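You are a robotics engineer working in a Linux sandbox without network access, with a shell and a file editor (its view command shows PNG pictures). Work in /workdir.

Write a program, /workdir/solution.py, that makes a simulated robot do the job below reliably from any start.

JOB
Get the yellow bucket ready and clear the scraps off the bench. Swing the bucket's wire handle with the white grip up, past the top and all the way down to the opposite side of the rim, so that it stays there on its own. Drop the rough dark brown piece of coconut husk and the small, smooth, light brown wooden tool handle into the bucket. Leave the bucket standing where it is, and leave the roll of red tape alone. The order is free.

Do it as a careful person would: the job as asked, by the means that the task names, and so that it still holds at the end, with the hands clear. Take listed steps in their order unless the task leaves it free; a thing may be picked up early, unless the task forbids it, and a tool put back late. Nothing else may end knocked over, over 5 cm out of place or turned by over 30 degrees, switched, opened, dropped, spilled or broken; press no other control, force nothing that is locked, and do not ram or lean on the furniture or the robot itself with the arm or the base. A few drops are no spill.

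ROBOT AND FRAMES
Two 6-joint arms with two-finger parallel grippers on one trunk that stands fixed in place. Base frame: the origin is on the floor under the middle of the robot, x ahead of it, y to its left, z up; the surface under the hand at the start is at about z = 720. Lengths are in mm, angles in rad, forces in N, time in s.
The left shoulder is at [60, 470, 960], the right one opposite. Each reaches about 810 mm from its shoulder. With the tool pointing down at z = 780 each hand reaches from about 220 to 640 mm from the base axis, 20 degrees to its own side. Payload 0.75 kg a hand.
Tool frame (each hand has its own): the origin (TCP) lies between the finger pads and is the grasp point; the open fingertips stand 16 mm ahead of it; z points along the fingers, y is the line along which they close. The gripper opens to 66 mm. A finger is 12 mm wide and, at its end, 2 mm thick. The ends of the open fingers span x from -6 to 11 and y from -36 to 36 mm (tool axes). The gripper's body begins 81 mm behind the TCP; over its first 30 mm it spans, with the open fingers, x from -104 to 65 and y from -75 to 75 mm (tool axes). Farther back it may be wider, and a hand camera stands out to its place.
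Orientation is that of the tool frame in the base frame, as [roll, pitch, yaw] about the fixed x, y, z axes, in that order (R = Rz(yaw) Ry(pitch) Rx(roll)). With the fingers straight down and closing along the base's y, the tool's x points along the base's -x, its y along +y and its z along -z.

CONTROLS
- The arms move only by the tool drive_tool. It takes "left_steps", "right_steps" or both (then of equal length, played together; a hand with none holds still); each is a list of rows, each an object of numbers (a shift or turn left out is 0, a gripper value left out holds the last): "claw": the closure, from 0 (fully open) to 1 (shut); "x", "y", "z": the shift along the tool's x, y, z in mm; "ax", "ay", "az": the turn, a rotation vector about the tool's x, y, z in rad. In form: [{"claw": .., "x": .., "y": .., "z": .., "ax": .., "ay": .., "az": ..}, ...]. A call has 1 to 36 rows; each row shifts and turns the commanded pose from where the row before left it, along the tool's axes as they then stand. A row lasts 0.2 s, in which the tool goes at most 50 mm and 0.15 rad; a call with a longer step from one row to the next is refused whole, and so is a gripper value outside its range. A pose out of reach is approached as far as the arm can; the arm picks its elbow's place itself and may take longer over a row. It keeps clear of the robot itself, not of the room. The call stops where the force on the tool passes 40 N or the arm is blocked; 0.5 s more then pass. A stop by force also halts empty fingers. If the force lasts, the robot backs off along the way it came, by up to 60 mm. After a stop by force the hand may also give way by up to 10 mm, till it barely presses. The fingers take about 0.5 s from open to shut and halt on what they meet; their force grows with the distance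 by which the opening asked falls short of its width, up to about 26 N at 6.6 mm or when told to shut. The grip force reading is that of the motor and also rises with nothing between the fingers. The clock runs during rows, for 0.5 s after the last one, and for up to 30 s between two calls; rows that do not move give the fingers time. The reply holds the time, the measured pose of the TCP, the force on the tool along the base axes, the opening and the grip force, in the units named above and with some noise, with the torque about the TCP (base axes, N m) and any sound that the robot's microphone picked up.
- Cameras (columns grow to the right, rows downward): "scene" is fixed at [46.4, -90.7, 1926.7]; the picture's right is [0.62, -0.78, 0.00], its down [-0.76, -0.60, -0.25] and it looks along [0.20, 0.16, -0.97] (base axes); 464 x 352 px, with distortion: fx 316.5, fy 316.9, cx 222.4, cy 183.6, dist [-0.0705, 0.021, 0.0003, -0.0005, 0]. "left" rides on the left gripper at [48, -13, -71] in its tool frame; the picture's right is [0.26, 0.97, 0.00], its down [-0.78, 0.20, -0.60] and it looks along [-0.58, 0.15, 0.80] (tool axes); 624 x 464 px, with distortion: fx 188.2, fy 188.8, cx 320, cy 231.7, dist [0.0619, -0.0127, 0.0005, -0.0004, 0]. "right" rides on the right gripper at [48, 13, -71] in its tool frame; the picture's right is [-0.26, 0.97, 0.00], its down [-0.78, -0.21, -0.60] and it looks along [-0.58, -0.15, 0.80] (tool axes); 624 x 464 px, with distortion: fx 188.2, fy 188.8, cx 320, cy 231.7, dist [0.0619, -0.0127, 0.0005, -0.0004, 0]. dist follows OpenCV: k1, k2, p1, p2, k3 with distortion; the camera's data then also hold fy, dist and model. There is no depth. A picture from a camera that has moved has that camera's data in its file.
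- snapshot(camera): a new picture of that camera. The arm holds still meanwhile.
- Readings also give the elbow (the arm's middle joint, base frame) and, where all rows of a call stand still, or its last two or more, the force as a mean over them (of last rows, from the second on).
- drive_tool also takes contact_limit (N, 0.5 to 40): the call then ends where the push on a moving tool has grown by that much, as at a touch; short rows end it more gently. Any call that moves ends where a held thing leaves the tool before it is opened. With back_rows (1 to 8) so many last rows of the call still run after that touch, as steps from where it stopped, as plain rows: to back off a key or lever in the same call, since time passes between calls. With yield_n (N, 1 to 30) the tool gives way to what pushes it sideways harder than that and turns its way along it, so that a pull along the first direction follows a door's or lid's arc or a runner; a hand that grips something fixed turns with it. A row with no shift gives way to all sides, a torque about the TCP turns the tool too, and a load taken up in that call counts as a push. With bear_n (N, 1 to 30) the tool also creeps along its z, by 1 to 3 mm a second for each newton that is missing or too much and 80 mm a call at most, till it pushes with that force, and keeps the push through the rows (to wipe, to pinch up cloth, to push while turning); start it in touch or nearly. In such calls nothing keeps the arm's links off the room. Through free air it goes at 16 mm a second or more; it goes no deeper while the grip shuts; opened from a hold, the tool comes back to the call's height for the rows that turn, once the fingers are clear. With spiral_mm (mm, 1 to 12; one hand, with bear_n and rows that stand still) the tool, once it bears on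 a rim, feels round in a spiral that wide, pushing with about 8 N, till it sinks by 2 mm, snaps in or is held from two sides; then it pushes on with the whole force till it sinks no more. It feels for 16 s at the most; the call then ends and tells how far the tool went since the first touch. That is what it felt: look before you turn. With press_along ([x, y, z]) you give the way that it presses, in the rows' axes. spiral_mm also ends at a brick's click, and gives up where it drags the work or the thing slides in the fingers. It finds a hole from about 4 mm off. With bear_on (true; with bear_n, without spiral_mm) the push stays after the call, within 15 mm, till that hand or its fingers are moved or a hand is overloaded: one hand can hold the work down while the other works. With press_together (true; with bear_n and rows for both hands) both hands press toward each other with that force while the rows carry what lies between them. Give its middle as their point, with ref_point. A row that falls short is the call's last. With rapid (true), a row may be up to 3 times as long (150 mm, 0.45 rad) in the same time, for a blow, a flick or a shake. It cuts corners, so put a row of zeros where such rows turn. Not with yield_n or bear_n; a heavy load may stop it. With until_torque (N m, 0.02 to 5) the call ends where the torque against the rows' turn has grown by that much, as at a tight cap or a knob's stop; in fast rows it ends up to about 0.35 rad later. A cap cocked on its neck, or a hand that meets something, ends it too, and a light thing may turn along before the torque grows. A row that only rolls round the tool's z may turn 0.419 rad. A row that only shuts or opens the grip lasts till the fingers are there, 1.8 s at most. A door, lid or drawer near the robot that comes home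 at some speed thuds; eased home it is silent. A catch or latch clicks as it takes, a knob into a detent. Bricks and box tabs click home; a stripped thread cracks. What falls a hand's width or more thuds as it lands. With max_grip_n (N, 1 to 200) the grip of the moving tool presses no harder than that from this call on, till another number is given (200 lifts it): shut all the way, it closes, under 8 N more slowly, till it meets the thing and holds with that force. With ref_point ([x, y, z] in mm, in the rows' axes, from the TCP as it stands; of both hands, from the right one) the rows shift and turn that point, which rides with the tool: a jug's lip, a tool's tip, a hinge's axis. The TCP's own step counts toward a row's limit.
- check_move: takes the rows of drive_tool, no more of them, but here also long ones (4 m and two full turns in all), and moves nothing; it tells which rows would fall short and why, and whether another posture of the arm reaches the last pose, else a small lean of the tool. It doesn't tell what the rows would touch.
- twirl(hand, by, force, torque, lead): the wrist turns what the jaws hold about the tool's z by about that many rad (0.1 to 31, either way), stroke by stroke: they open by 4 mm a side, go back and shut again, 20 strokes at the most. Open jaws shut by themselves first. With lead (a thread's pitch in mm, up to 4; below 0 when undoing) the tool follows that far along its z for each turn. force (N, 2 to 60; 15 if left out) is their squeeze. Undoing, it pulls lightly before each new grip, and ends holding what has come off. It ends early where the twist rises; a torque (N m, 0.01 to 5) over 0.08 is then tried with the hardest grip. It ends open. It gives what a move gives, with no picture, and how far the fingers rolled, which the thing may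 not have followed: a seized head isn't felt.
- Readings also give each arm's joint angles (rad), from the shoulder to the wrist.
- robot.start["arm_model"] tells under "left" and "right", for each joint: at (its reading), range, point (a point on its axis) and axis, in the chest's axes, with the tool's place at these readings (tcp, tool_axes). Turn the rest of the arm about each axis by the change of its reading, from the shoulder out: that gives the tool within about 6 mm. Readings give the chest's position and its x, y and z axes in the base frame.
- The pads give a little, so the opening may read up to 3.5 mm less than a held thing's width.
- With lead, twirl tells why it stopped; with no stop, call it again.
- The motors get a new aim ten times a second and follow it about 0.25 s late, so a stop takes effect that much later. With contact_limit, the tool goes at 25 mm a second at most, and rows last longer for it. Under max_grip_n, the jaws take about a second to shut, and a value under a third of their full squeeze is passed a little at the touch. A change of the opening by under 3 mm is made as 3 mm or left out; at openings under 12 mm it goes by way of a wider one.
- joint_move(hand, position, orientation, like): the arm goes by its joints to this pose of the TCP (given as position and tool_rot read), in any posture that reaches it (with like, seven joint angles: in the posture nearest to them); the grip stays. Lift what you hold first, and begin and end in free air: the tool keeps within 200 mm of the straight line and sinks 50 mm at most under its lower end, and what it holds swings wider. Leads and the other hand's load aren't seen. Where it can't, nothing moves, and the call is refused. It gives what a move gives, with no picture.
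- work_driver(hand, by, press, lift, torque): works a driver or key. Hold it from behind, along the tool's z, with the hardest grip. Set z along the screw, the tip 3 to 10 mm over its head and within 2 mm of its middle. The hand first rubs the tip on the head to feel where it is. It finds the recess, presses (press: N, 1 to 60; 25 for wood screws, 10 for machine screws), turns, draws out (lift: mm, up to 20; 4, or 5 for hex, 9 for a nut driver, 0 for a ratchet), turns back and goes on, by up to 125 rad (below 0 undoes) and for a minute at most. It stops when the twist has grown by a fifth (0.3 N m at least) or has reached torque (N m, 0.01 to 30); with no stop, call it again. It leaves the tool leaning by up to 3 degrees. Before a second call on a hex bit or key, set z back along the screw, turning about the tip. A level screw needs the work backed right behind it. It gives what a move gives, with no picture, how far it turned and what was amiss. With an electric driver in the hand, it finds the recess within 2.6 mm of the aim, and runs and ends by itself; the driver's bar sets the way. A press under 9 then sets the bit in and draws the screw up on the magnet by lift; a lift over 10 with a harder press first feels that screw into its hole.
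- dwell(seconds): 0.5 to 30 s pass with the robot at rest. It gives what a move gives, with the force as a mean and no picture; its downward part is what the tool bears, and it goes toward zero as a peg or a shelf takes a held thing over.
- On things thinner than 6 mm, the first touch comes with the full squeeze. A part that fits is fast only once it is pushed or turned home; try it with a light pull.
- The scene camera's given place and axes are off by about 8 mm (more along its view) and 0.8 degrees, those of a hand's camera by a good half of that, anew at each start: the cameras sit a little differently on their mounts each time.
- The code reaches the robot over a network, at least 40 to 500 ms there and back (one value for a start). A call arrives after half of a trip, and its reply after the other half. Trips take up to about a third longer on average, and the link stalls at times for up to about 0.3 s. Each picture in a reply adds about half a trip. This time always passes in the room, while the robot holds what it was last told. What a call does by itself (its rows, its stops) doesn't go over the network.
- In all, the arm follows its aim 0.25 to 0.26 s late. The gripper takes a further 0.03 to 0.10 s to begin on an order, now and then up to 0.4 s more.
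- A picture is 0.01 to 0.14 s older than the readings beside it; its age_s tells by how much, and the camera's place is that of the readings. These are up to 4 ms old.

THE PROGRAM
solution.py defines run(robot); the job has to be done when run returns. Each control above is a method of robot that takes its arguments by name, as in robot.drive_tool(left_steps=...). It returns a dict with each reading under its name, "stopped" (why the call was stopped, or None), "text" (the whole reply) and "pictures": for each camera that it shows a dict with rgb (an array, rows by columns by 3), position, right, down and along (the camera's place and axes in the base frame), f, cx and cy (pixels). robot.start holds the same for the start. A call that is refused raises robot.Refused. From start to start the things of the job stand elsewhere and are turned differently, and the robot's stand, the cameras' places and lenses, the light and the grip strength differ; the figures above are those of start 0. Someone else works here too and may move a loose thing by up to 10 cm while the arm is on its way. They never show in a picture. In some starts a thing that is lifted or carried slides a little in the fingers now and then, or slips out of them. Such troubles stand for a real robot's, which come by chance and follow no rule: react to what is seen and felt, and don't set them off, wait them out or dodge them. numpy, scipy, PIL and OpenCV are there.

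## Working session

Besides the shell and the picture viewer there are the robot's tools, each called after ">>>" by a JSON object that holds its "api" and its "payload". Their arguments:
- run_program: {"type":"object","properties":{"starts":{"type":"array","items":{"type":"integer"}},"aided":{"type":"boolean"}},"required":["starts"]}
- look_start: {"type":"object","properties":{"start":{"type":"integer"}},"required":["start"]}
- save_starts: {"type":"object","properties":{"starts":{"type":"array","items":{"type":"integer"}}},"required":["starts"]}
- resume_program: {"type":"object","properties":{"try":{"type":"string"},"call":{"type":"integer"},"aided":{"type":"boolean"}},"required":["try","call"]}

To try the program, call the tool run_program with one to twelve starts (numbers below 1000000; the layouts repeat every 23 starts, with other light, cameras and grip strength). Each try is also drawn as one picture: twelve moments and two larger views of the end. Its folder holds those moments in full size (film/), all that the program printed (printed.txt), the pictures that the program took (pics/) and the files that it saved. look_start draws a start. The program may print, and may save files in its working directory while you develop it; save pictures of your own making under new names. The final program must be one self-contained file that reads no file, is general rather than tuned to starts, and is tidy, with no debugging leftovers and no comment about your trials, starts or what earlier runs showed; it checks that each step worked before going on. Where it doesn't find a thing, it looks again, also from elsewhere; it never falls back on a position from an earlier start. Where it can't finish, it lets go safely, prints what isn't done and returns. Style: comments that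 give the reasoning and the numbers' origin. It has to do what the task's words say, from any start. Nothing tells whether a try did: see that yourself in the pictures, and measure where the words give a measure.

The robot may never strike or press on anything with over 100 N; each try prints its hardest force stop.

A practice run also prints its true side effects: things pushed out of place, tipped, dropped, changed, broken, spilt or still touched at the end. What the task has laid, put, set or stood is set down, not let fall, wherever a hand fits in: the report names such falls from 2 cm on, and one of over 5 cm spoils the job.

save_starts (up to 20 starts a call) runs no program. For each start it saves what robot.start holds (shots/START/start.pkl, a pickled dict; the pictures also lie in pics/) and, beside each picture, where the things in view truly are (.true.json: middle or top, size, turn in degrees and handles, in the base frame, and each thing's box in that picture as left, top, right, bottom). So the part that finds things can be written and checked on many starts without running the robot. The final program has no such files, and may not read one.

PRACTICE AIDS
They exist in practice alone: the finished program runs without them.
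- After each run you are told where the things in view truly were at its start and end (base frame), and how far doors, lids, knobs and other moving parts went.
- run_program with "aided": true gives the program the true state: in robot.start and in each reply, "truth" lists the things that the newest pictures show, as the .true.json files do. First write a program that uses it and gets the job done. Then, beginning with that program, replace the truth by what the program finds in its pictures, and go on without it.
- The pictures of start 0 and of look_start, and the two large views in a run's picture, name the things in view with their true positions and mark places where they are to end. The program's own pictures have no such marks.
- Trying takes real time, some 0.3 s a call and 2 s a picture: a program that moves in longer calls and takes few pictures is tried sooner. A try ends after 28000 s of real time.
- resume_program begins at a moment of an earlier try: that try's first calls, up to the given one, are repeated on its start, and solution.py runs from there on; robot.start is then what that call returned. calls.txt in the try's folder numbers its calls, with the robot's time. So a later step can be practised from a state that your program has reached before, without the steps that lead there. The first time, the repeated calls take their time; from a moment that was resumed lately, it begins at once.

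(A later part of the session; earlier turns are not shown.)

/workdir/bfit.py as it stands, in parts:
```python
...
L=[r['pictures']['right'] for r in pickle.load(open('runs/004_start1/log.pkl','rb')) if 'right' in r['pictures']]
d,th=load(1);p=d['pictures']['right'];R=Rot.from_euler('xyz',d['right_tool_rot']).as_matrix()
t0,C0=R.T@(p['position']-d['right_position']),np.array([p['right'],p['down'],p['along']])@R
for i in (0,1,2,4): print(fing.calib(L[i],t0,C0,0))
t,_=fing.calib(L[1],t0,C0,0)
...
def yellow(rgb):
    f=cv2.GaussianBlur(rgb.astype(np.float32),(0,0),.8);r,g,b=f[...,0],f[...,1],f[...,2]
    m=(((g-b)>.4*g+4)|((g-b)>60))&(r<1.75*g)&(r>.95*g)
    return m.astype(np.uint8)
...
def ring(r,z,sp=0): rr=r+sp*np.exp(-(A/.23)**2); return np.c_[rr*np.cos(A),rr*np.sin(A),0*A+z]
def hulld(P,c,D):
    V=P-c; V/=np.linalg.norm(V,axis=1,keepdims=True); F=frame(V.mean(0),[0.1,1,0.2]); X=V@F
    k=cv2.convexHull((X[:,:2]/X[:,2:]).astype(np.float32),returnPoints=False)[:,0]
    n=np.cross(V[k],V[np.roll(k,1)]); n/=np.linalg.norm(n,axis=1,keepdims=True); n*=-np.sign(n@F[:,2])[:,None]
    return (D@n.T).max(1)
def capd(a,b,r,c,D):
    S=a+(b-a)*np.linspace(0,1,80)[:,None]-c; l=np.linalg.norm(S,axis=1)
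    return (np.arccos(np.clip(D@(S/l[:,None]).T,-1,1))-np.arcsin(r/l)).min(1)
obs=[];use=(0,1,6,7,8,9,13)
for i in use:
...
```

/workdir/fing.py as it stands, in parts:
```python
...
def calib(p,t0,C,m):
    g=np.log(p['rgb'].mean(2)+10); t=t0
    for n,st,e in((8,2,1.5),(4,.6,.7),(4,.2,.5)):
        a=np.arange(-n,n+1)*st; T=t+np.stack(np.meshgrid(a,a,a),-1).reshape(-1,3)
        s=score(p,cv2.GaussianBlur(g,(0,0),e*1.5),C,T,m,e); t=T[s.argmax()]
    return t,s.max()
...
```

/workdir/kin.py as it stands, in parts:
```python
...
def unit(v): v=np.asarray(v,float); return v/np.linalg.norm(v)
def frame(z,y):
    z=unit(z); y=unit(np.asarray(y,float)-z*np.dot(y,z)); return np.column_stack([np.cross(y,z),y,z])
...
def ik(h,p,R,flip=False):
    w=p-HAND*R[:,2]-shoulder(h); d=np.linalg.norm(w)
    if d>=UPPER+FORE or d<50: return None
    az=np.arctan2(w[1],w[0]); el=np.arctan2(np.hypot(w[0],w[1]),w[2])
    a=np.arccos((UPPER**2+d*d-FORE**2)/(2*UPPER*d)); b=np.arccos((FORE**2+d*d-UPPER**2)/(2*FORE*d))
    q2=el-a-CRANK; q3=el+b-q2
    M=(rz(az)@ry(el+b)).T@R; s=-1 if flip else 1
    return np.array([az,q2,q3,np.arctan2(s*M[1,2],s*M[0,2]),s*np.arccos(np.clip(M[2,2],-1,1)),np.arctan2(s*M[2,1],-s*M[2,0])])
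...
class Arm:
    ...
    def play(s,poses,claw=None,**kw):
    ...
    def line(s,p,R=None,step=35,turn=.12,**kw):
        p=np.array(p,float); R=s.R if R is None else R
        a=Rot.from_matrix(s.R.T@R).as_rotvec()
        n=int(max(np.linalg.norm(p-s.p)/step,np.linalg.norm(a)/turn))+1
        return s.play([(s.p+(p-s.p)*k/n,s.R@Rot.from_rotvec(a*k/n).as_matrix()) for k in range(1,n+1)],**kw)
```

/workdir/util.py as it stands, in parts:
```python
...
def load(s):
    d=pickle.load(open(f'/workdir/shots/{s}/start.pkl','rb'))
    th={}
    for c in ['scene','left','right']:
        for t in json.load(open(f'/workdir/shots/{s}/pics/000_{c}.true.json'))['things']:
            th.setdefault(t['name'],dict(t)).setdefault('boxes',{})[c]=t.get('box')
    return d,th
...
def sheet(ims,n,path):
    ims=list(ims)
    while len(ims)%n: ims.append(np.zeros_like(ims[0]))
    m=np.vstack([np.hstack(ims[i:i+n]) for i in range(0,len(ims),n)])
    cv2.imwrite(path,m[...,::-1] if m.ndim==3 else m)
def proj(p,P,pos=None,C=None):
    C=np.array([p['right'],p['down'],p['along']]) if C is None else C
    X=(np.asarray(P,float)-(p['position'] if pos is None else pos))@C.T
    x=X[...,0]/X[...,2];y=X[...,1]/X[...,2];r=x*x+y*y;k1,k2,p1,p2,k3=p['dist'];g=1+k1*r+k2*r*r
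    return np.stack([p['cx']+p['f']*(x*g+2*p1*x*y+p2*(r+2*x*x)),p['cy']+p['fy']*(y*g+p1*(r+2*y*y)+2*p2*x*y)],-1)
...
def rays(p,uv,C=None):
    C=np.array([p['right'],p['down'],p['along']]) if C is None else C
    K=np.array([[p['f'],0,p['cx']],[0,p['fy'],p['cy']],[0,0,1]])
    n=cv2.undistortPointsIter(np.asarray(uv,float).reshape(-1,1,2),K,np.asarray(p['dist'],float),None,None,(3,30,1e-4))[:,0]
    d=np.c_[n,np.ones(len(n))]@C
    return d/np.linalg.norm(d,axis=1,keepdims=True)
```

View /workdir/pics/z.png

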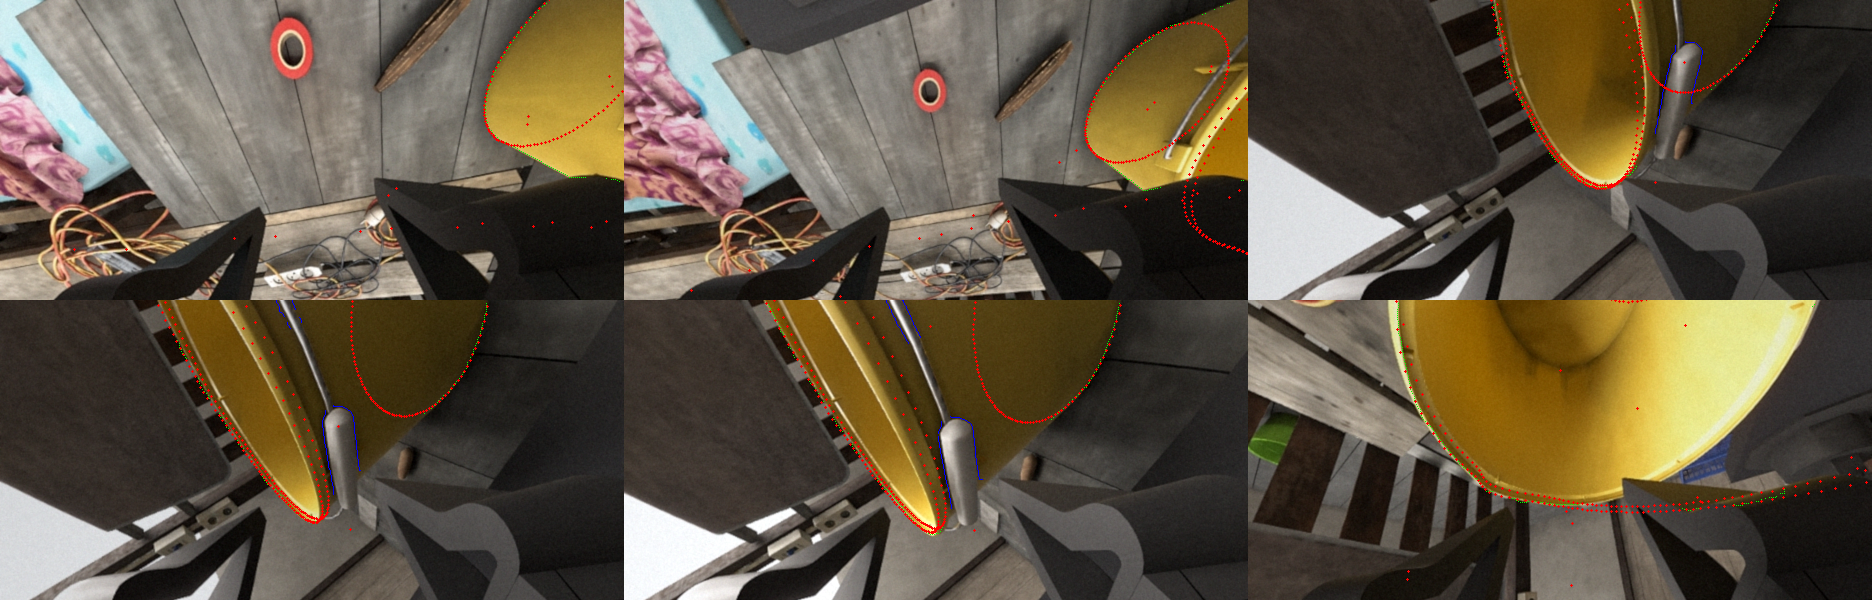

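```bash
cd /workdir; cat kin.py > solution.py; cat >> solution.py <<'E'
def tool(t,az):
    t,az=np.radians([t,az])
    return frame([np.cos(t)*np.cos(az),np.sin(az),-np.sin(t)*np.cos(az)],[-np.sin(t),0,-np.cos(t)])
def run(robot):
    np.set_printoptions(precision=2,suppress=True,linewidth=200)
    T={t['name']:t for t in robot.start['truth']}
    B=np.array(T['bucket handle']['pivot']); G=np.array(T['bucket handle']['handles'][0])
    a=Arm(robot,'right'); log=[]
    def snap(c='right'):
        a.line(a.p)
        r=robot.snapshot(camera=c); r['read']=a.r; log.append(r); pickle.dump(log,open('log.pkl','wb'))
        print('   ',len(log)-1,[(t['name'],t.get('now'),t.get('handles'),t['centre']) for t in r['truth'] if 'bucket' in t['name']]); return r
    D=frame([0,0,-1],[0,1,0])
    a.line([380,-350,1050],D); snap()
    a.line([330,-300,1130],frame([.2,1,-1],[-1,0,0])); snap()
    a.line([392,-270,1000],frame([0,1,-.5],[-1,0,0])); snap()
    a.line([330,-300,1130],D)
    a.line(G+[-60,-30,130],frame([.6,.1,-1],[0,1,0])); snap()
    R=tool(30,0); a.line(G-R[:,2]*110+[0,35,30],R); snap()
    R=tool(25,0); a.line(G-R[:,2]*60+[0,35,20],R); snap()
    R=tool(25,20); a.line(G-R[:,2]*60+[0,40,20],R); snap()
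    R=tool(25,45); a.line(G+[-50,0,30],R); snap()
    R=tool(25,20); tip=R@[3.5,33,16]
    g=lambda al:B+147*np.array([-np.cos(np.radians(al)),0,np.sin(np.radians(al))])
    a.line(g(-3)+[-20,0,-10]-tip,R)
    a.line(g(-3)+[4,0,-15]-tip,R,step=5); snap()
    a.play([(g(al)+[4,0,-9]-tip,R) for al in range(-3,12,2)]); snap()
    a.play([(g(al)+[4+(al-12)*.5,0,-9]-tip,R) for al in range(12,31,3)]); snap()
    a.line(a.p+[-50,0,0]); snap()
    robot.dwell(seconds=3); snap()
E
```

```text
(no output)
```

>>> {"api": "run_program", "payload": {"starts": [1], "aided": true}}

```text
start 1: the program ran to its end; ended at 44 s after 41 calls; force stops 0; side effects: none; picture: runs/005_start1/film.png
truly, at the start (base frame, mm): bucket handle middle [260.0, 12.0, 958.0], turned to 93.0 degrees (shut 93.0, open -93.0); piece of coconut husk middle [308.0, -209.0, 748.0], turned 123.0 degrees; bucket middle [392.0, 13.0, 852.0], turned -90.0 degrees; loose wooden handle middle [342.0, 195.0, 732.0], turned -90.0 degrees; insulating tape middle [272.0, -387.0, 729.0], turned -90.0 degrees
truly, at the end (base frame, mm): bucket handle middle [277.0, 13.0, 958.0], turned to 93.0 degrees (shut 93.0, open -93.0); piece of coconut husk middle [308.0, -209.0, 748.0], turned 123.0 degrees; bucket middle [410.0, 13.0, 852.0], turned -90.0 degrees; loose wooden handle middle [342.0, 195.0, 732.0], turned -90.0 degrees
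truly, parts that move: bucket handle turns from 93 (shut) to -93 (open) degrees: 93 at the start, 65.6 to 93 on the way, 93 at the end; tape drawer slides from 0 (shut) to 260 (open) mm: 0 at the start, 0 to 0 on the way, 0 at the end
 t 24.6 cmd [ 195.9   32.5 1000.8] err [ -1.2   1.2 -17.7] [-2.3 -0.6 -0.4] F [-2.4, 18.4, -2.7] gap 66.0 None []
right t 25.4 cmd [ 195.9   32.5 1000.8] err [ -1.3   0.9 -17.9] [-2.4 -0.8 -0.2] F [-3.1, 18.5, -2.9] gap 66.0 None []
    6 [('bucket handle', 93.0, [[247.0, 13.0, 957.0]], [260.0, 12.0, 958.0]), ('bucket', None, None, [392.0, 13.0, 852.0])]
right t 26.9 cmd [197.  13. 987.] err [ -1.    1.1 -14.2] [-1.8 -0.3 -0.4] F [-1.6, 14.3, -5.2] gap 66.0 None []
right t 27.7 cmd [197.  13. 987.] err [ -1.2   0.8 -14.1] [-1.9 -0.5  0. ] F [-1.2, 14.8, -5.8] gap 66.0 None []
    7 [('bucket handle', 93.0, [[247.0, 13.0, 957.0]], [260.0, 12.0, 958.0]), ('bucket', None, None, [392.0, 13.0, 852.0])]
right t 29.2 cmd [224.4  10.8 984.1] err [ 1.8 -2.4 -2.8] [-0.8 -0.3  0.1] F [1.4, -14.6, 0.2] gap 66.0 None []
right t 30.8 cmd [248.4  10.8 979.1] err [-1.9 -2.  -3.9] [-0.9 -0.1 -0.3] F [-3.0, -11.9, 1.8] gap 66.0 None []
right t 31.6 cmd [248.4  10.8 979.1] err [-1.7 -2.  -3.9] [-0.9 -0.1 -0.3] F [-2.9, -11.6, 1.8] gap 66.0 None []
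    8 [('bucket handle', 93.0, [[248.0, 12.0, 957.0]], [261.0, 12.0, 958.0]), ('bucket', None, None, [393.0, 13.0, 852.0])]
right t 34.0 cmd [ 250.9   10.8 1020.8] err [ -2.5   0.5 -23.1] [-2.8  0.2  0.3] F [-0.2, -1.2, -10.5] gap 66.0 None []
right t 34.8 cmd [ 250.9   10.8 1020.8] err [ -2.4   0.5 -22.7] [-2.8  0.2  0.3] F [-0.8, -1.1, -9.7] gap 66.0 None []
    9 [('bucket handle', 84.0, [[249.0, 13.0, 980.0]], [262.0, 13.0, 979.0]), ('bucket', None, None, [394.0, 13.0, 852.0])]
right t 36.9 cmd [ 276.9   10.8 1066.3] err [ -2.    0.9 -22.8] [-3.   0.1 -0.2] F [-1.6, 0.1, -8.6] gap 66.0 None []
right t 37.7 cmd [ 276.9   10.8 1066.3] err [ -1.7   0.8 -22.5] [-3.   0.1 -0.2] F [-2.1, -0.2, -8.5] gap 66.0 None []
    10 [('bucket handle', 65.6, [[277.0, 13.0, 1025.0]], [289.0, 13.0, 1020.0]), ('bucket', None, None, [410.0, 13.0, 852.0])]
right t 38.8 cmd [ 226.9   10.8 1066.3] err [  0.6   2.3 -15. ] [-2.2 -0.2  0. ] F [0.5, 18.2, -0.4] gap 66.0 None []
right t 39.6 cmd [ 226.9   10.8 1066.3] err [  0.1   2.1 -14.9] [-2.1 -0.3 -0. ] F [1.6, 18.1, -1.0] gap 66.0 None []
    11 [('bucket handle', 93.0, [[264.0, 13.0, 957.0]], [277.0, 13.0, 958.0]), ('bucket', None, None, [410.0, 13.0, 852.0])]
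right t 44.1 cmd [ 226.9   10.8 1066.3] err [  0.1   2.1 -14.9] [-2.1 -0.3 -0. ] F [2.4, 18.0, -1.0] gap 66.0 None []
    12 [('bucket handle', 93.0, [[264.0, 13.0, 957.0]], [277.0, 13.0, 958.0]), ('bucket', None, None, [410.0, 13.0, 852.0])]
```

```bash
cd /workdir; grep '^right t' runs/005_start1/printed.txt | head -14; python3 -c "
from util import *
L=pickle.load(open('runs/005_start1/log.pkl','rb'))
ims=[r['pictures']['right']['rgb'][:330] for r in L if 'right' in r['pictures']]
sheet([ims[i] for i in (1,2,3,4,5,7,8,9,10)],3,'pics/z.png')"
```

```text
right t 1.9 cmd [ 380. -350. 1050.] err [-0.9 -0.9  2.8] [-0.1  0.1  0. ] F [-2.9, -2.3, 1.4] gap 66.0 None []
right t 2.7 cmd [ 380. -350. 1050.] err [ 0.1 -0.7  2.7] [-0.1 -0.2 -0.1] F [-0.5, -0.8, 3.1] gap 66.0 None []
right t 6.2 cmd [ 330. -300. 1130.] err [ 1.9 -0.6 -1.2] [-0.4 -0.  -0.3] F [6.8, 2.8, 4.0] gap 66.0 None []
right t 7.0 cmd [ 330. -300. 1130.] err [ 1.8 -0.5 -0.9] [-0.3 -0.  -0.3] F [5.8, 3.8, 3.4] gap 66.0 None []
right t 8.7 cmd [ 392. -270. 1000.] err [-1.7 -0.8  3. ] [-0.9 -0.5  0.1] F [-1.8, 1.4, 2.7] gap 66.0 None []
right t 9.5 cmd [ 392. -270. 1000.] err [-1.4 -0.4  2.3] [-0.8 -0.3  0.1] F [-2.3, 1.9, 3.8] gap 66.0 None []
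right t 13.5 cmd [ 330. -300. 1130.] err [-2.  -2.  -1.5] [ 0.1 -0.2  0.1] F [-9.9, -7.3, -11.8] gap 66.0 None []
right t 16.1 cmd [ 187.  -17. 1087.] err [-0.4 -1.3 -4.9] [-1.1  0.1  0.2] F [0.0, -19.0, -9.0] gap 66.0 None []
right t 16.9 cmd [ 187.  -17. 1087.] err [ 0.   0.5 -4.7] [-0.8 -0.2  0. ] F [0.9, 2.1, 3.7] gap 66.0 None []
right t 20.5 cmd [ 151.7   48.  1042. ] err [-0.   0.  -2.9] [-0.3 -0.  -0.3] F [-1.6, 7.0, 5.9] gap 66.0 None []
right t 21.3 cmd [ 151.7   48.  1042. ] err [-0.  -0.1 -4.3] [-0.5  0.  -0.2] F [-1.9, 7.7, 5.4] gap 66.0 None []
right t 22.4 cmd [ 192.6   48.  1002.4] err [-2.6 -0.5 -0.9] [-0.2 -0.2 -0.3] F [-1.4, 3.8, 5.5] gap 66.0 None []
right t 23.2 cmd [ 192.6   48.  1002.4] err [-2.3 -0.3 -1.2] [-0.2 -0.3 -0.1] F [-0.7, 3.7, 5.6] gap 66.0 None []
right t 24.6 cmd [ 195.9   32.5 1000.8] err [ -1.2   1.2 -17.7] [-2.3 -0.6 -0.4] F [-2.4, 18.4, -2.7] gap 66.0 None []
```

View /workdir/pics/z.png

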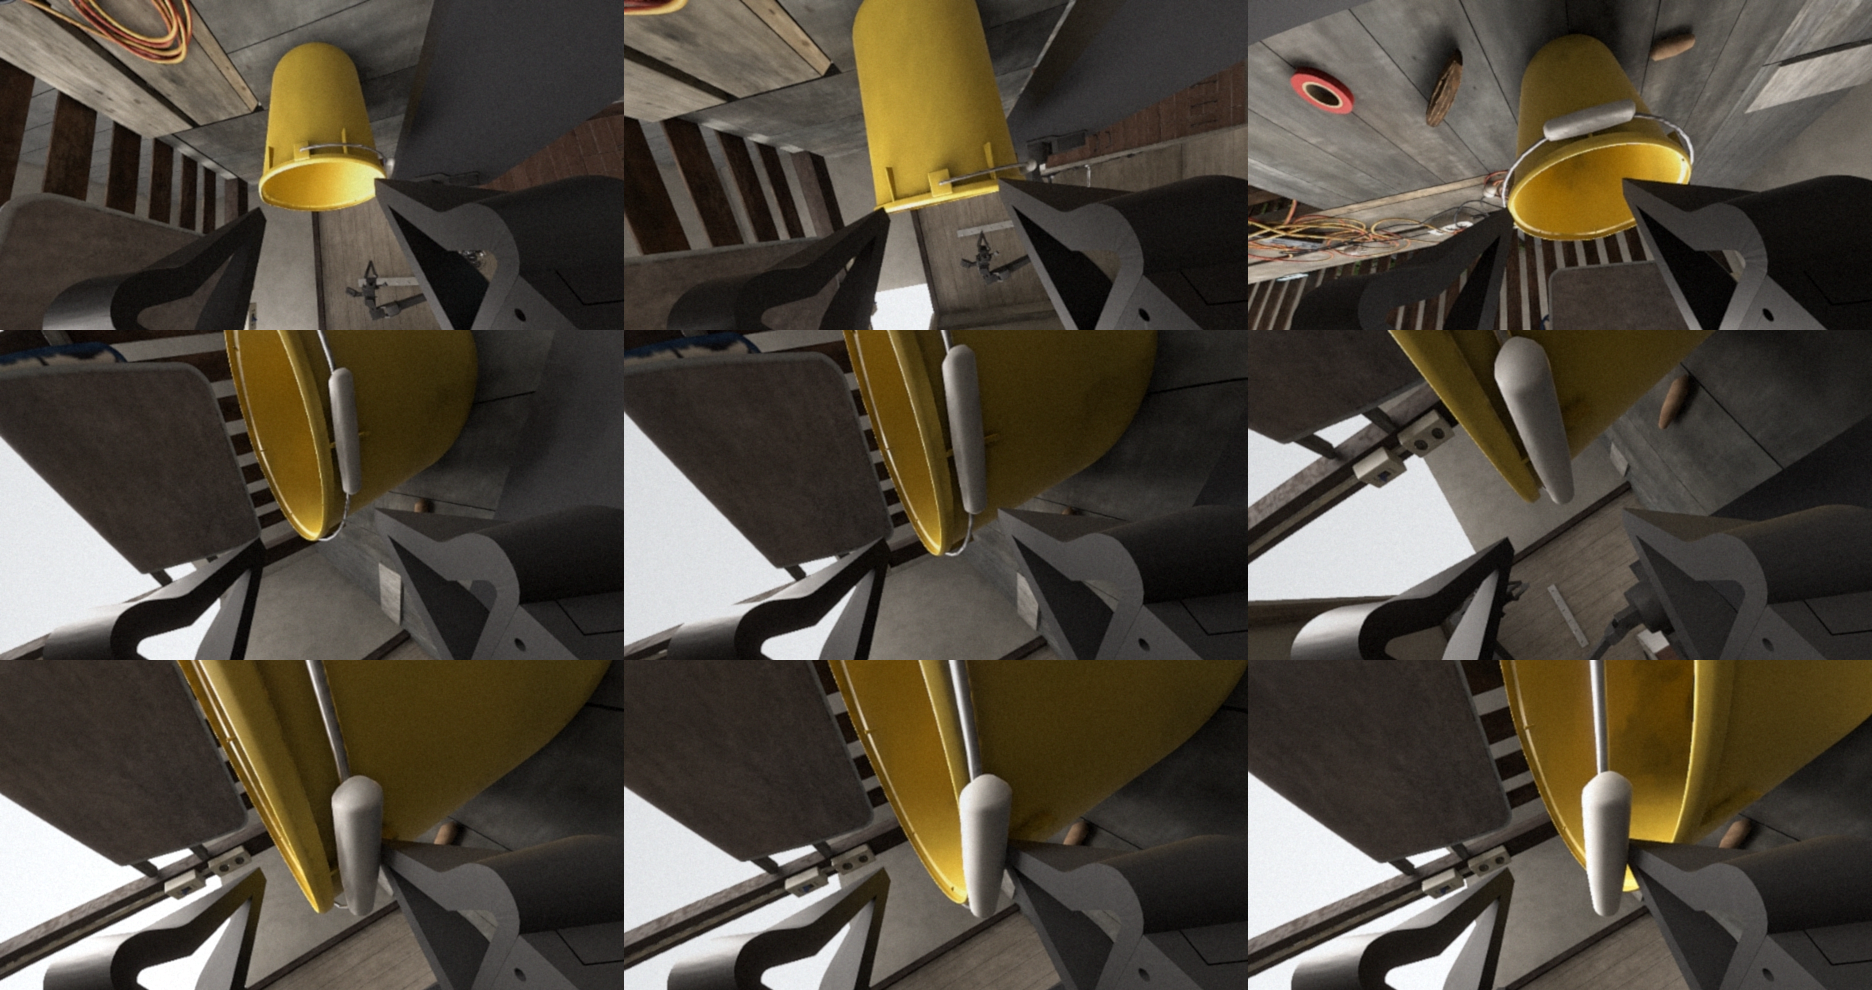

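```bash
cd /workdir; python3 - <<'E'
from kin import *
import re
np.set_printoptions(precision=0,suppress=True,linewidth=200)
for run in('004','005'):
  last=None
  for l in open(f'runs/{run}_start1/printed.txt'):
    if not l.startswith('right t'): continue
    v=[np.array(x.replace(',',' ').split(),float) for x in re.findall(r'\[([^\]]+)\]',l)]
    last=v
L=pickle.load(open('runs/005_start1/log.pkl','rb'))
lines={float(l.split()[2]):l for l in open('runs/005_start1/printed.txt') if l.startswith('right t')}
last=0
for r in L:
    r=r['read']; v=[np.array(x.replace(',',' ').split(),float) for x in re.findall(r'\[([^\]]+)\]',lines[r['t']])]
    R=Rot.from_euler('xyz',r['right_tool_rot']).as_matrix(); Rc=Rot.from_rotvec(np.radians(v[2])).as_matrix().T@R
    q=ik('right',np.array(r['right_position']),R); qc=ik('right',v[0],Rc)
    print('q',q*1000,'dq',(q-last)*1000,'lag',(qc-q)*1000, (np.delete(r['right_joint angles'],2)-q)*1000); last=q
E
python3 - <<'E'
import re
s=open('/workdir/bfit.py').read()
s=s[:s.index('obs=[];use')]+'''
L+=[r['pictures']['right'] for r in pickle.load(open('runs/005_start1/log.pkl','rb'))]
obs=[];use=(7,8,15,16,17,18,19,20,21)
fm=np.zeros((464,624),np.uint8); fm[:]=L[1]['rgb'].max(2)<50; fm=cv2.dilate(cv2.morphologyEx(fm,cv2.MORPH_OPEN,np.ones((7,7))),np.ones((11,11)));fm[:170]=0
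for i in use:
    p=L[i];C=np.array([p['right'],p['down'],p['along']]);c=p['position']+C.T@C0@(t-t0)
    m=yellow(p['rgb'])&(1-fm); mo=cv2.morphologyEx(m,cv2.MORPH_OPEN,np.ones((5,5))); n,lab,st,_=cv2.connectedComponentsWithStats(cv2.morphologyEx(mo,cv2.MORPH_CLOSE,np.ones((15,15))))
    m=m&cv2.dilate(np.uint8(lab==1+st[1:,4].argmax()),np.ones((5,5)))
    cs=np.vstack(cv2.findContours(cv2.morphologyEx(m,cv2.MORPH_CLOSE,np.ones((3,3))),cv2.RETR_LIST,cv2.CHAIN_APPROX_NONE)[0])[:,0]; H=cv2.convexHull(cs)
    ok=(cs.min(1)>2)&(cs[:,0]<620)&(cv2.dilate(fm,np.ones((5,5)))[cs[:,1],cs[:,0]]==0)
    hm=np.zeros_like(m);cv2.fillConvexPoly(hm,H,1); g=cv2.morphologyEx(hm&(1-m),cv2.MORPH_OPEN,cv2.getStructuringElement(2,(17,17)))
    g=cv2.dilate(g|(1-hm),np.ones((3,3))); cs=cs[ok&(g[cs[:,1],cs[:,0]]>0)][::2]
    obs.append((p,c,C,cs,rays(p,cs)))
def model(v):
    return np.vstack([ring(v[0]-1,265,v[1]),ring(v[0],v[7],v[1])])+B,np.vstack([ring(v[8],257),ring(v[2],0)])+B, B+[-v[3],-v[5],v[4]],B+[-v[3],v[5],v[4]],v[6]
def res(v):
    P,W,a,b,r=model(v);out=[(v-v0)[:9]/3];Ws=v[9:].reshape(-1,6)
    for (p,c,C,cs,D),w in zip(obs,Ws):
        D=D@Rot.from_rotvec(np.radians(w[3:])).as_matrix().T
        e=np.minimum(hulld(P,c+w[:3],D),hulld(W,c+w[:3],D))*188+.3; f=capd(a,b,r,c+w[:3],D)*188-.3
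        out.append(np.where(abs(e)<abs(f),e,f))
        out.append(w/[10,10,10,4,4,4])
    return np.concatenate(out)
v0=np.r_[139,8,102,148,237,37,9,255,132,np.tile([-1,-2,-3,-2.3,1,1.2],len(obs))];v=v0.copy()
for fs in(6,2): v[9:]=least_squares(lambda w:res(np.r_[v[:9],w]),v[9:],loss='cauchy',f_scale=fs,max_nfev=15).x
for fs in(1.5,.6): v=least_squares(res,v,loss='cauchy',f_scale=fs,max_nfev=25).x
print(v[:9],np.median(abs(res(v))));P,W,a,b,r=model(v);ims=[]
for (p,c,C,cs,G),w in zip(obs,v[9:].reshape(-1,6)):
    Rw=Rot.from_rotvec(np.radians(w[3:])).as_matrix(); print(w,'tcp',w[:3]+(Rw-np.eye(3))@(-C.T@C0@t))
    im=p['rgb'].copy(); im[cs[:,1],cs[:,0]]=(0,255,0)
    for u in proj(p,np.vstack([P,W[120:],a,b]),c+w[:3],C@Rw.T):
        if abs(u).max()<2000: cv2.circle(im,tuple(np.int32(u.round())),1,(255,0,0),-1)
    ims.append(im[:260,170:520])
sheet(ims,5,'pics/z.png')
'''
open('/workdir/bfit.py','w').write(s.replace("for i in (0,1,2,4): print(fing.calib(L[i],t0,C0,0))",""))
E
time python3 bfit.py
```

```text
q [ 358.  -62. 1668.   -3. 1533.  360.] dq [ 358.  -62. 1668.   -3. 1533.  360.] lag [ 0.  3.  6.  3. -6. -2.] [-0.  1. -1.  1.  1. -2.]
q [  124.  -378.  1919.   758.  1361. -1456.] dq [ -234.  -316.   251.   761.  -172. -1816.] lag [-1. -4.  2.  6.  5. -4.] [ 2.  3. -1. -1. -1. -1.]
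q [   66.    62.  2078.  1191.  1268. -2071.] dq [ -58.  440.  159.  433.  -93. -615.] lag [ -3.  13.   2.  15.   4. -14.] [-0.  1. -1. -1. -1. -1.]
q [1516.  278. 1222. -537. 1529. 1481.] dq [ 1450.   217.  -856. -1727.   261.  3552.] lag [-2. -9. -2.  4. -2. -0.] [ 1.  1. -0.  1. -0. -1.]
q [ 1726.   639.  1023. -1031.  1666.   151.] dq [  210.   360.  -199.  -495.   137. -1329.] lag [ 0. -8. -1. -2. -3. -1.] [-0.  0. -0. -2. -1.  1.]
q [ 1670.   657.  1170. -1129.  1555.   272.] dq [ -57.   18.  147.  -97. -111.  121.] lag [-5. -4.  0.  3. -7. -3.] [-1.  3. -4.  2.  2. -3.]
q [ 1655.   424.  1654. -1318.  1146.   505.] dq [ -15. -233.  484. -190. -409.  233.] lag [ -5. -42.   3.   5. -13.   1.] [ 0.  2. -1.  0. -1. -2.]
q [ 1550.   220.  2096. -1948.   742.  1056.] dq [-105. -205.  442. -630. -403.  551.] lag [ -5. -32.   1.  -3.  -9.   9.] [ 0.  2. -3.  2.  2. -4.]
q [ 1532.   360.  1791. -1410.  1019.   588.] dq [ -18.  140. -306.  538.  276. -468.] lag [ -5.  -6.  -3.  -7. -11.   6.] [-0.  0. -2.  0. -1. -2.]
q [ 1526.   326.  1743. -1346.  1025.   454.] dq [  -6.  -33.  -47.   65.    6. -134.] lag [ -5. -38. -11.  -1.   1.  -0.] [-1.  2. -1. -0.  1.  0.]
q [ 1464.   276.  1653. -1276.  1016.   277.] dq [ -62.  -50.  -90.   70.   -9. -177.] lag [ -6. -37. -11.   0. -11.   1.] [-0.  2. -2.  2. -0. -3.]
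q [ 1580.   261.  1657. -1263.  1118.   317.] dq [116. -15.   4.  13. 102.  41.] lag [ -1. -30.  -3.   3.  -3.   3.] [ 0.  3. -2.  1. -1. -1.]
q [ 1580.   261.  1657. -1263.  1118.   317.] dq [0. 0. 0. 0. 0. 0.] lag [ -1. -30.  -3.   3.  -3.   3.] [ 0.  3. -2.  1. -1. -1.]
[134.27  10.03 103.05 144.95 245.66  34.32  10.19 240.65 134.44] 0.27863336933315475
[15.05  2.12  2.49 -1.5  -1.21  0.22] tcp [15.23  1.76  1.74]
[13.47  5.7  12.16 -2.33 -0.83  0.51] tcp [13.11  5.32  9.91]
[ 0.44  7.09  8.55 -3.16 -0.08  2.02] tcp [-2.75  6.8   3.53]
[-1.44  0.04 -2.08 -0.5  -0.94  2.67] tcp [-6.06  0.73 -2.71]
[17.24  0.31  2.25 -2.98 -0.02  0.52] tcp [17.34 -1.14  2.79]
[16.23 -1.08 13.56 -1.82  0.38  0.43] tcp [15.65 -1.4  11.41]
[12.61 -1.78 14.31 -1.98  0.11  0.73] tcp [11.9  -1.48 12.37]
[-3.48 -0.47 20.81 -3.16 -2.87  2.  ] tcp [-5.46  0.83 19.54]
[ -6.09   7.   -14.13  -2.88 -10.84   4.41] tcp [-13.8    8.76 -14.86]
real	0m15.724s
user	0m21.839s
sys	0m0.116s
```

View /workdir/pics/z.png

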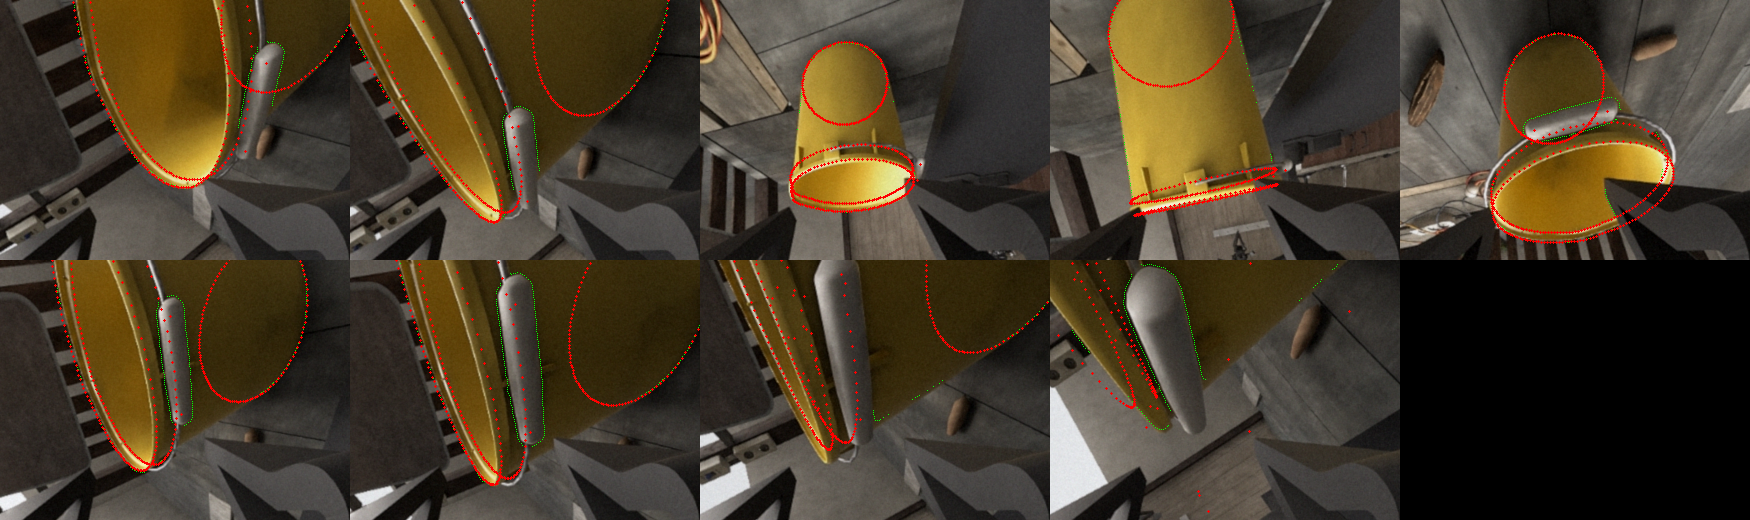

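```bash
cd /workdir; python3 - <<'E'
s=open('/workdir/bfit.py').read()
s=s.replace("ring(v[0]-1,265,v[1])","ring(v[0]-1,v[4],v[1])").replace("-v[5],v[4]]","-v[5],237.4]").replace(",v[5],v[4]]",",v[5],237.4]")
s=s.replace("out=[(v-v0)[:9]/3]","out=[(v-v0)[:9]/[1,3,3,.05,3,3,3,1,3]];E=[]").replace("v0=np.r_[139,8,102,148,237,37,9,255,132","v0=np.r_[138,8,102,144.8,265,36,9,255,130")
s=s.replace("out.append(w/[10,10,10,4,4,4])","tc=w[:3]+np.cross(np.radians(w[3:]),-C.T@C0@t);E.append(np.r_[tc,w[3:]]);out.append(E[-1]/[4,4,4,4,4,4])")
s=s.replace("    return np.concatenate(out)","    E=np.array(E)[[0,1,5,6,7,8]];out.append(((E-E.mean(0))/[.4,.4,.4,.4,.4,.4]).ravel())\n    return np.concatenate(out)")
s=s.replace("out.append(np.where(abs(e)<abs(f),e,f))","e=np.where(abs(e)<abs(f),e,f);out.append(np.sign(e)*fs*np.sqrt(np.log1p((e/fs)**2)))").replace("loss='cauchy',f_scale=fs,","")
s=s.replace("sheet(ims,5,","sheet([cv2.resize(ims[i],None,fx=1.8,fy=1.8) for i in (0,1,2,4,6,8)],3,")
open('/workdir/bfit.py','w').write(s)
E
time python3 bfit.py
```

```text
[139.17   8.14 110.54 144.78 259.77  43.93   9.34 254.27 126.29] 0.6529686721614889
[ -6.21   1.6  -17.62  -1.72  -4.25   1.75] tcp [ -6.96   2.72 -15.65]
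[ -5.23   1.35 -18.04  -1.78  -4.98   2.1 ] tcp [ -6.34   2.83 -15.47]
[ 2.77 -1.23  8.19 -3.23 -0.07  2.5 ] tcp [-1.21 -1.35  3.05]
[ 9.22 -6.29 11.55 -2.56 -3.38  5.9 ] tcp [-1.15 -4.92  7.84]
[10.35  8.85  2.12 -3.14  0.17 -0.93] tcp [10.04  5.08  2.46]
[ -7.94   2.18 -20.17  -1.91  -3.93   0.95] tcp [ -7.03   2.62 -16.5 ]
[ -6.24   0.78 -19.82  -2.12  -4.45   1.89] tcp [ -6.58   2.76 -15.54]
[ -5.36   1.41 -18.2   -1.91  -5.07   1.62] tcp [ -6.48   2.69 -15.5 ]
[ -3.02   1.96 -13.86  -2.21  -4.46   2.14] tcp [ -6.67   2.89 -15.68]
real	0m22.504s
user	0m30.226s
sys	0m0.124s
```

View /workdir/pics/z.png

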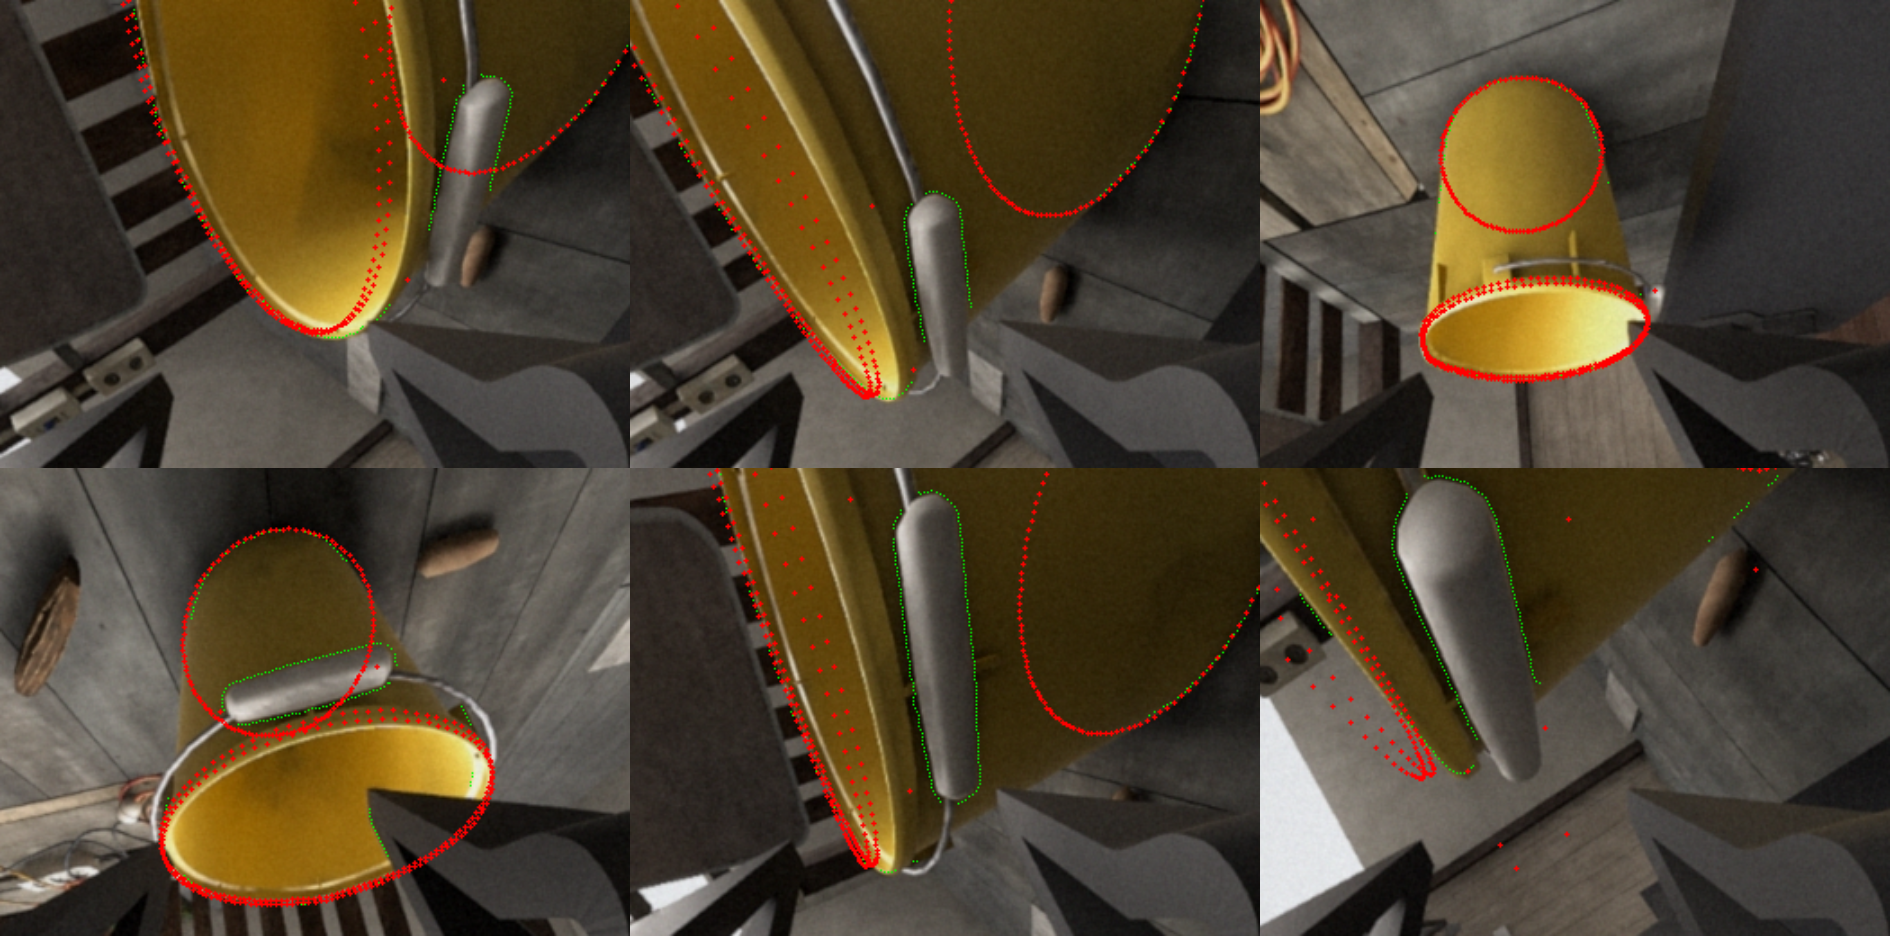

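```bash
cd /workdir; python3 - <<'E'
s=open('/workdir/bfit.py').read()
s=s[:s.index('obs=[];use')]+'''
obs=[]
for i,seed in ((8,(340,150)),(9,(335,160)),(17,(340,120)),(18,(345,100)),(19,(340,100)),(20,(340,90)),(21,(285,80)),(22,(357,170))):
    p=L[i];C=np.array([p['right'],p['down'],p['along']]);c=p['position']+C.T@C0@(t-t0)
    f=cv2.GaussianBlur(p['rgb'].astype(np.float32),(0,0),.8);Y=f[...,1]-f[...,2]
    m=cv2.morphologyEx(yellow(p['rgb']),cv2.MORPH_OPEN,np.ones((3,3))); me=cv2.erode(m,np.ones((5,5))).astype(np.float32)
    w=cv2.GaussianBlur(me,(0,0),3); wall=cv2.GaussianBlur(me*Y,(0,0),3)/(w+1e-6)
    g=np.uint8((Y<.55*wall)|(m==0)); hm=np.zeros_like(m);cv2.fillConvexPoly(hm,cv2.convexHull(cv2.findNonZero(m[:270])),1)
    g=cv2.morphologyEx(g&cv2.morphologyEx(m,cv2.MORPH_CLOSE,np.ones((3,71))),cv2.MORPH_OPEN,cv2.getStructuringElement(2,(15,15)))
    lab=cv2.connectedComponents(g)[1]; g=np.uint8(lab==lab[seed[::-1]])
    cs=cv2.findContours(g,cv2.RETR_EXTERNAL,cv2.CHAIN_APPROX_NONE)[0][0][:,0]; cs=cs[(w[cs[:,1],cs[:,0]]>.12)&(cs[:,1]>2)]
    obs.append((p,c,C,cs,rays(p,cs)))
def capd(a,b,r,c,D):
    u=b-a; A=np.cross(D,a-c); U=np.cross(D,u); s=np.clip(-(A*U).sum(1)/(U*U).sum(1),0,1)[:,None]
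    return (np.linalg.norm(A+s*U,axis=1)-r)/np.linalg.norm(a+s*u-c,axis=1)*188
G=B+[-144.8,0,237.4]
def res(v):
    out=[]
    for k,(p,c,C,cs,D) in enumerate(obs):
        if k==2: continue
        Rw=Rot.from_rotvec(np.radians(v[3:6])).as_matrix(); o=C.T@C0@t
        out.append(capd(G-[0,v[7],0],G+[0,v[7],0],v[6],c-o+Rw@o+v[:3],D@Rw.T)-v[8])
    return np.concatenate(out)
r=least_squares(res,[0,0,0,0,0,0,9,36,0],loss='soft_l1');r=least_squares(res,r.x,loss='cauchy');print(r.x,np.median(abs(r.fun)))
rad,hl,bias=r.x[6:];ims=[]
for p,c,C,cs,D in obs:
    f=lambda v:capd(G+v[:3]-hl*unit([v[3],1,v[4]]),G+v[:3]+hl*unit([v[3],1,v[4]]),rad,c,D)-bias
    r=least_squares(f,np.zeros(5),loss='soft_l1');r=least_squares(f,r.x,loss='cauchy');print(r.x[:3],np.degrees(r.x[3:]),np.median(abs(r.fun)),len(D))
    im=p['rgb'].copy(); im[cs[:,1],cs[:,0]]=(0,255,0);ims.append(im[:270,230:430])
sheet(ims,8,'pics/z.png')
'''
open('/workdir/gfit.py','w').write(s)
E
python3 gfit.py
```

```text
Traceback (most recent call last):
  File "/workdir/gfit.py", line 47, in <module>
    obs.append((p,c,C,cs,rays(p,cs)))
                         ~~~~^^^^^^
  File "/workdir/util.py", line 30, in rays
    n=cv2.undistortPointsIter(np.asarray(uv,float).reshape(-1,1,2),K,np.asarray(p['dist'],float),None,None,(3,30,1e-4))[:,0]
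      ~~~~~~~~~~~~~~~~~~~~~~~^^^^^^^^^^^^^^^^^^^^^^^^^^^^^^^^^^^^^^^^^^^^^^^^^^^^^^^^^^^^^^^^^^^^^^^^^^^^^^^^^^^^^^^^^^
cv2.error: OpenCV(4.12.0) /io/opencv/modules/calib3d/src/undistort.dispatch.cpp:347: error: (-215:Assertion failed) CV_IS_MAT(_src) && CV_IS_MAT(_dst) && (_src->rows == 1 || _src->cols == 1) && (_dst->rows == 1 || _dst->cols == 1) && _src->cols + _src->rows - 1 == _dst->rows + _dst->cols - 1 && (CV_MAT_TYPE(_src->type) == CV_32FC2 || CV_MAT_TYPE(_src->type) == CV_64FC2) && (CV_MAT_TYPE(_dst->type) == CV_32FC2 || CV_MAT_TYPE(_dst->type) == CV_64FC2) in function 'cvUndistortPointsInternal'
```

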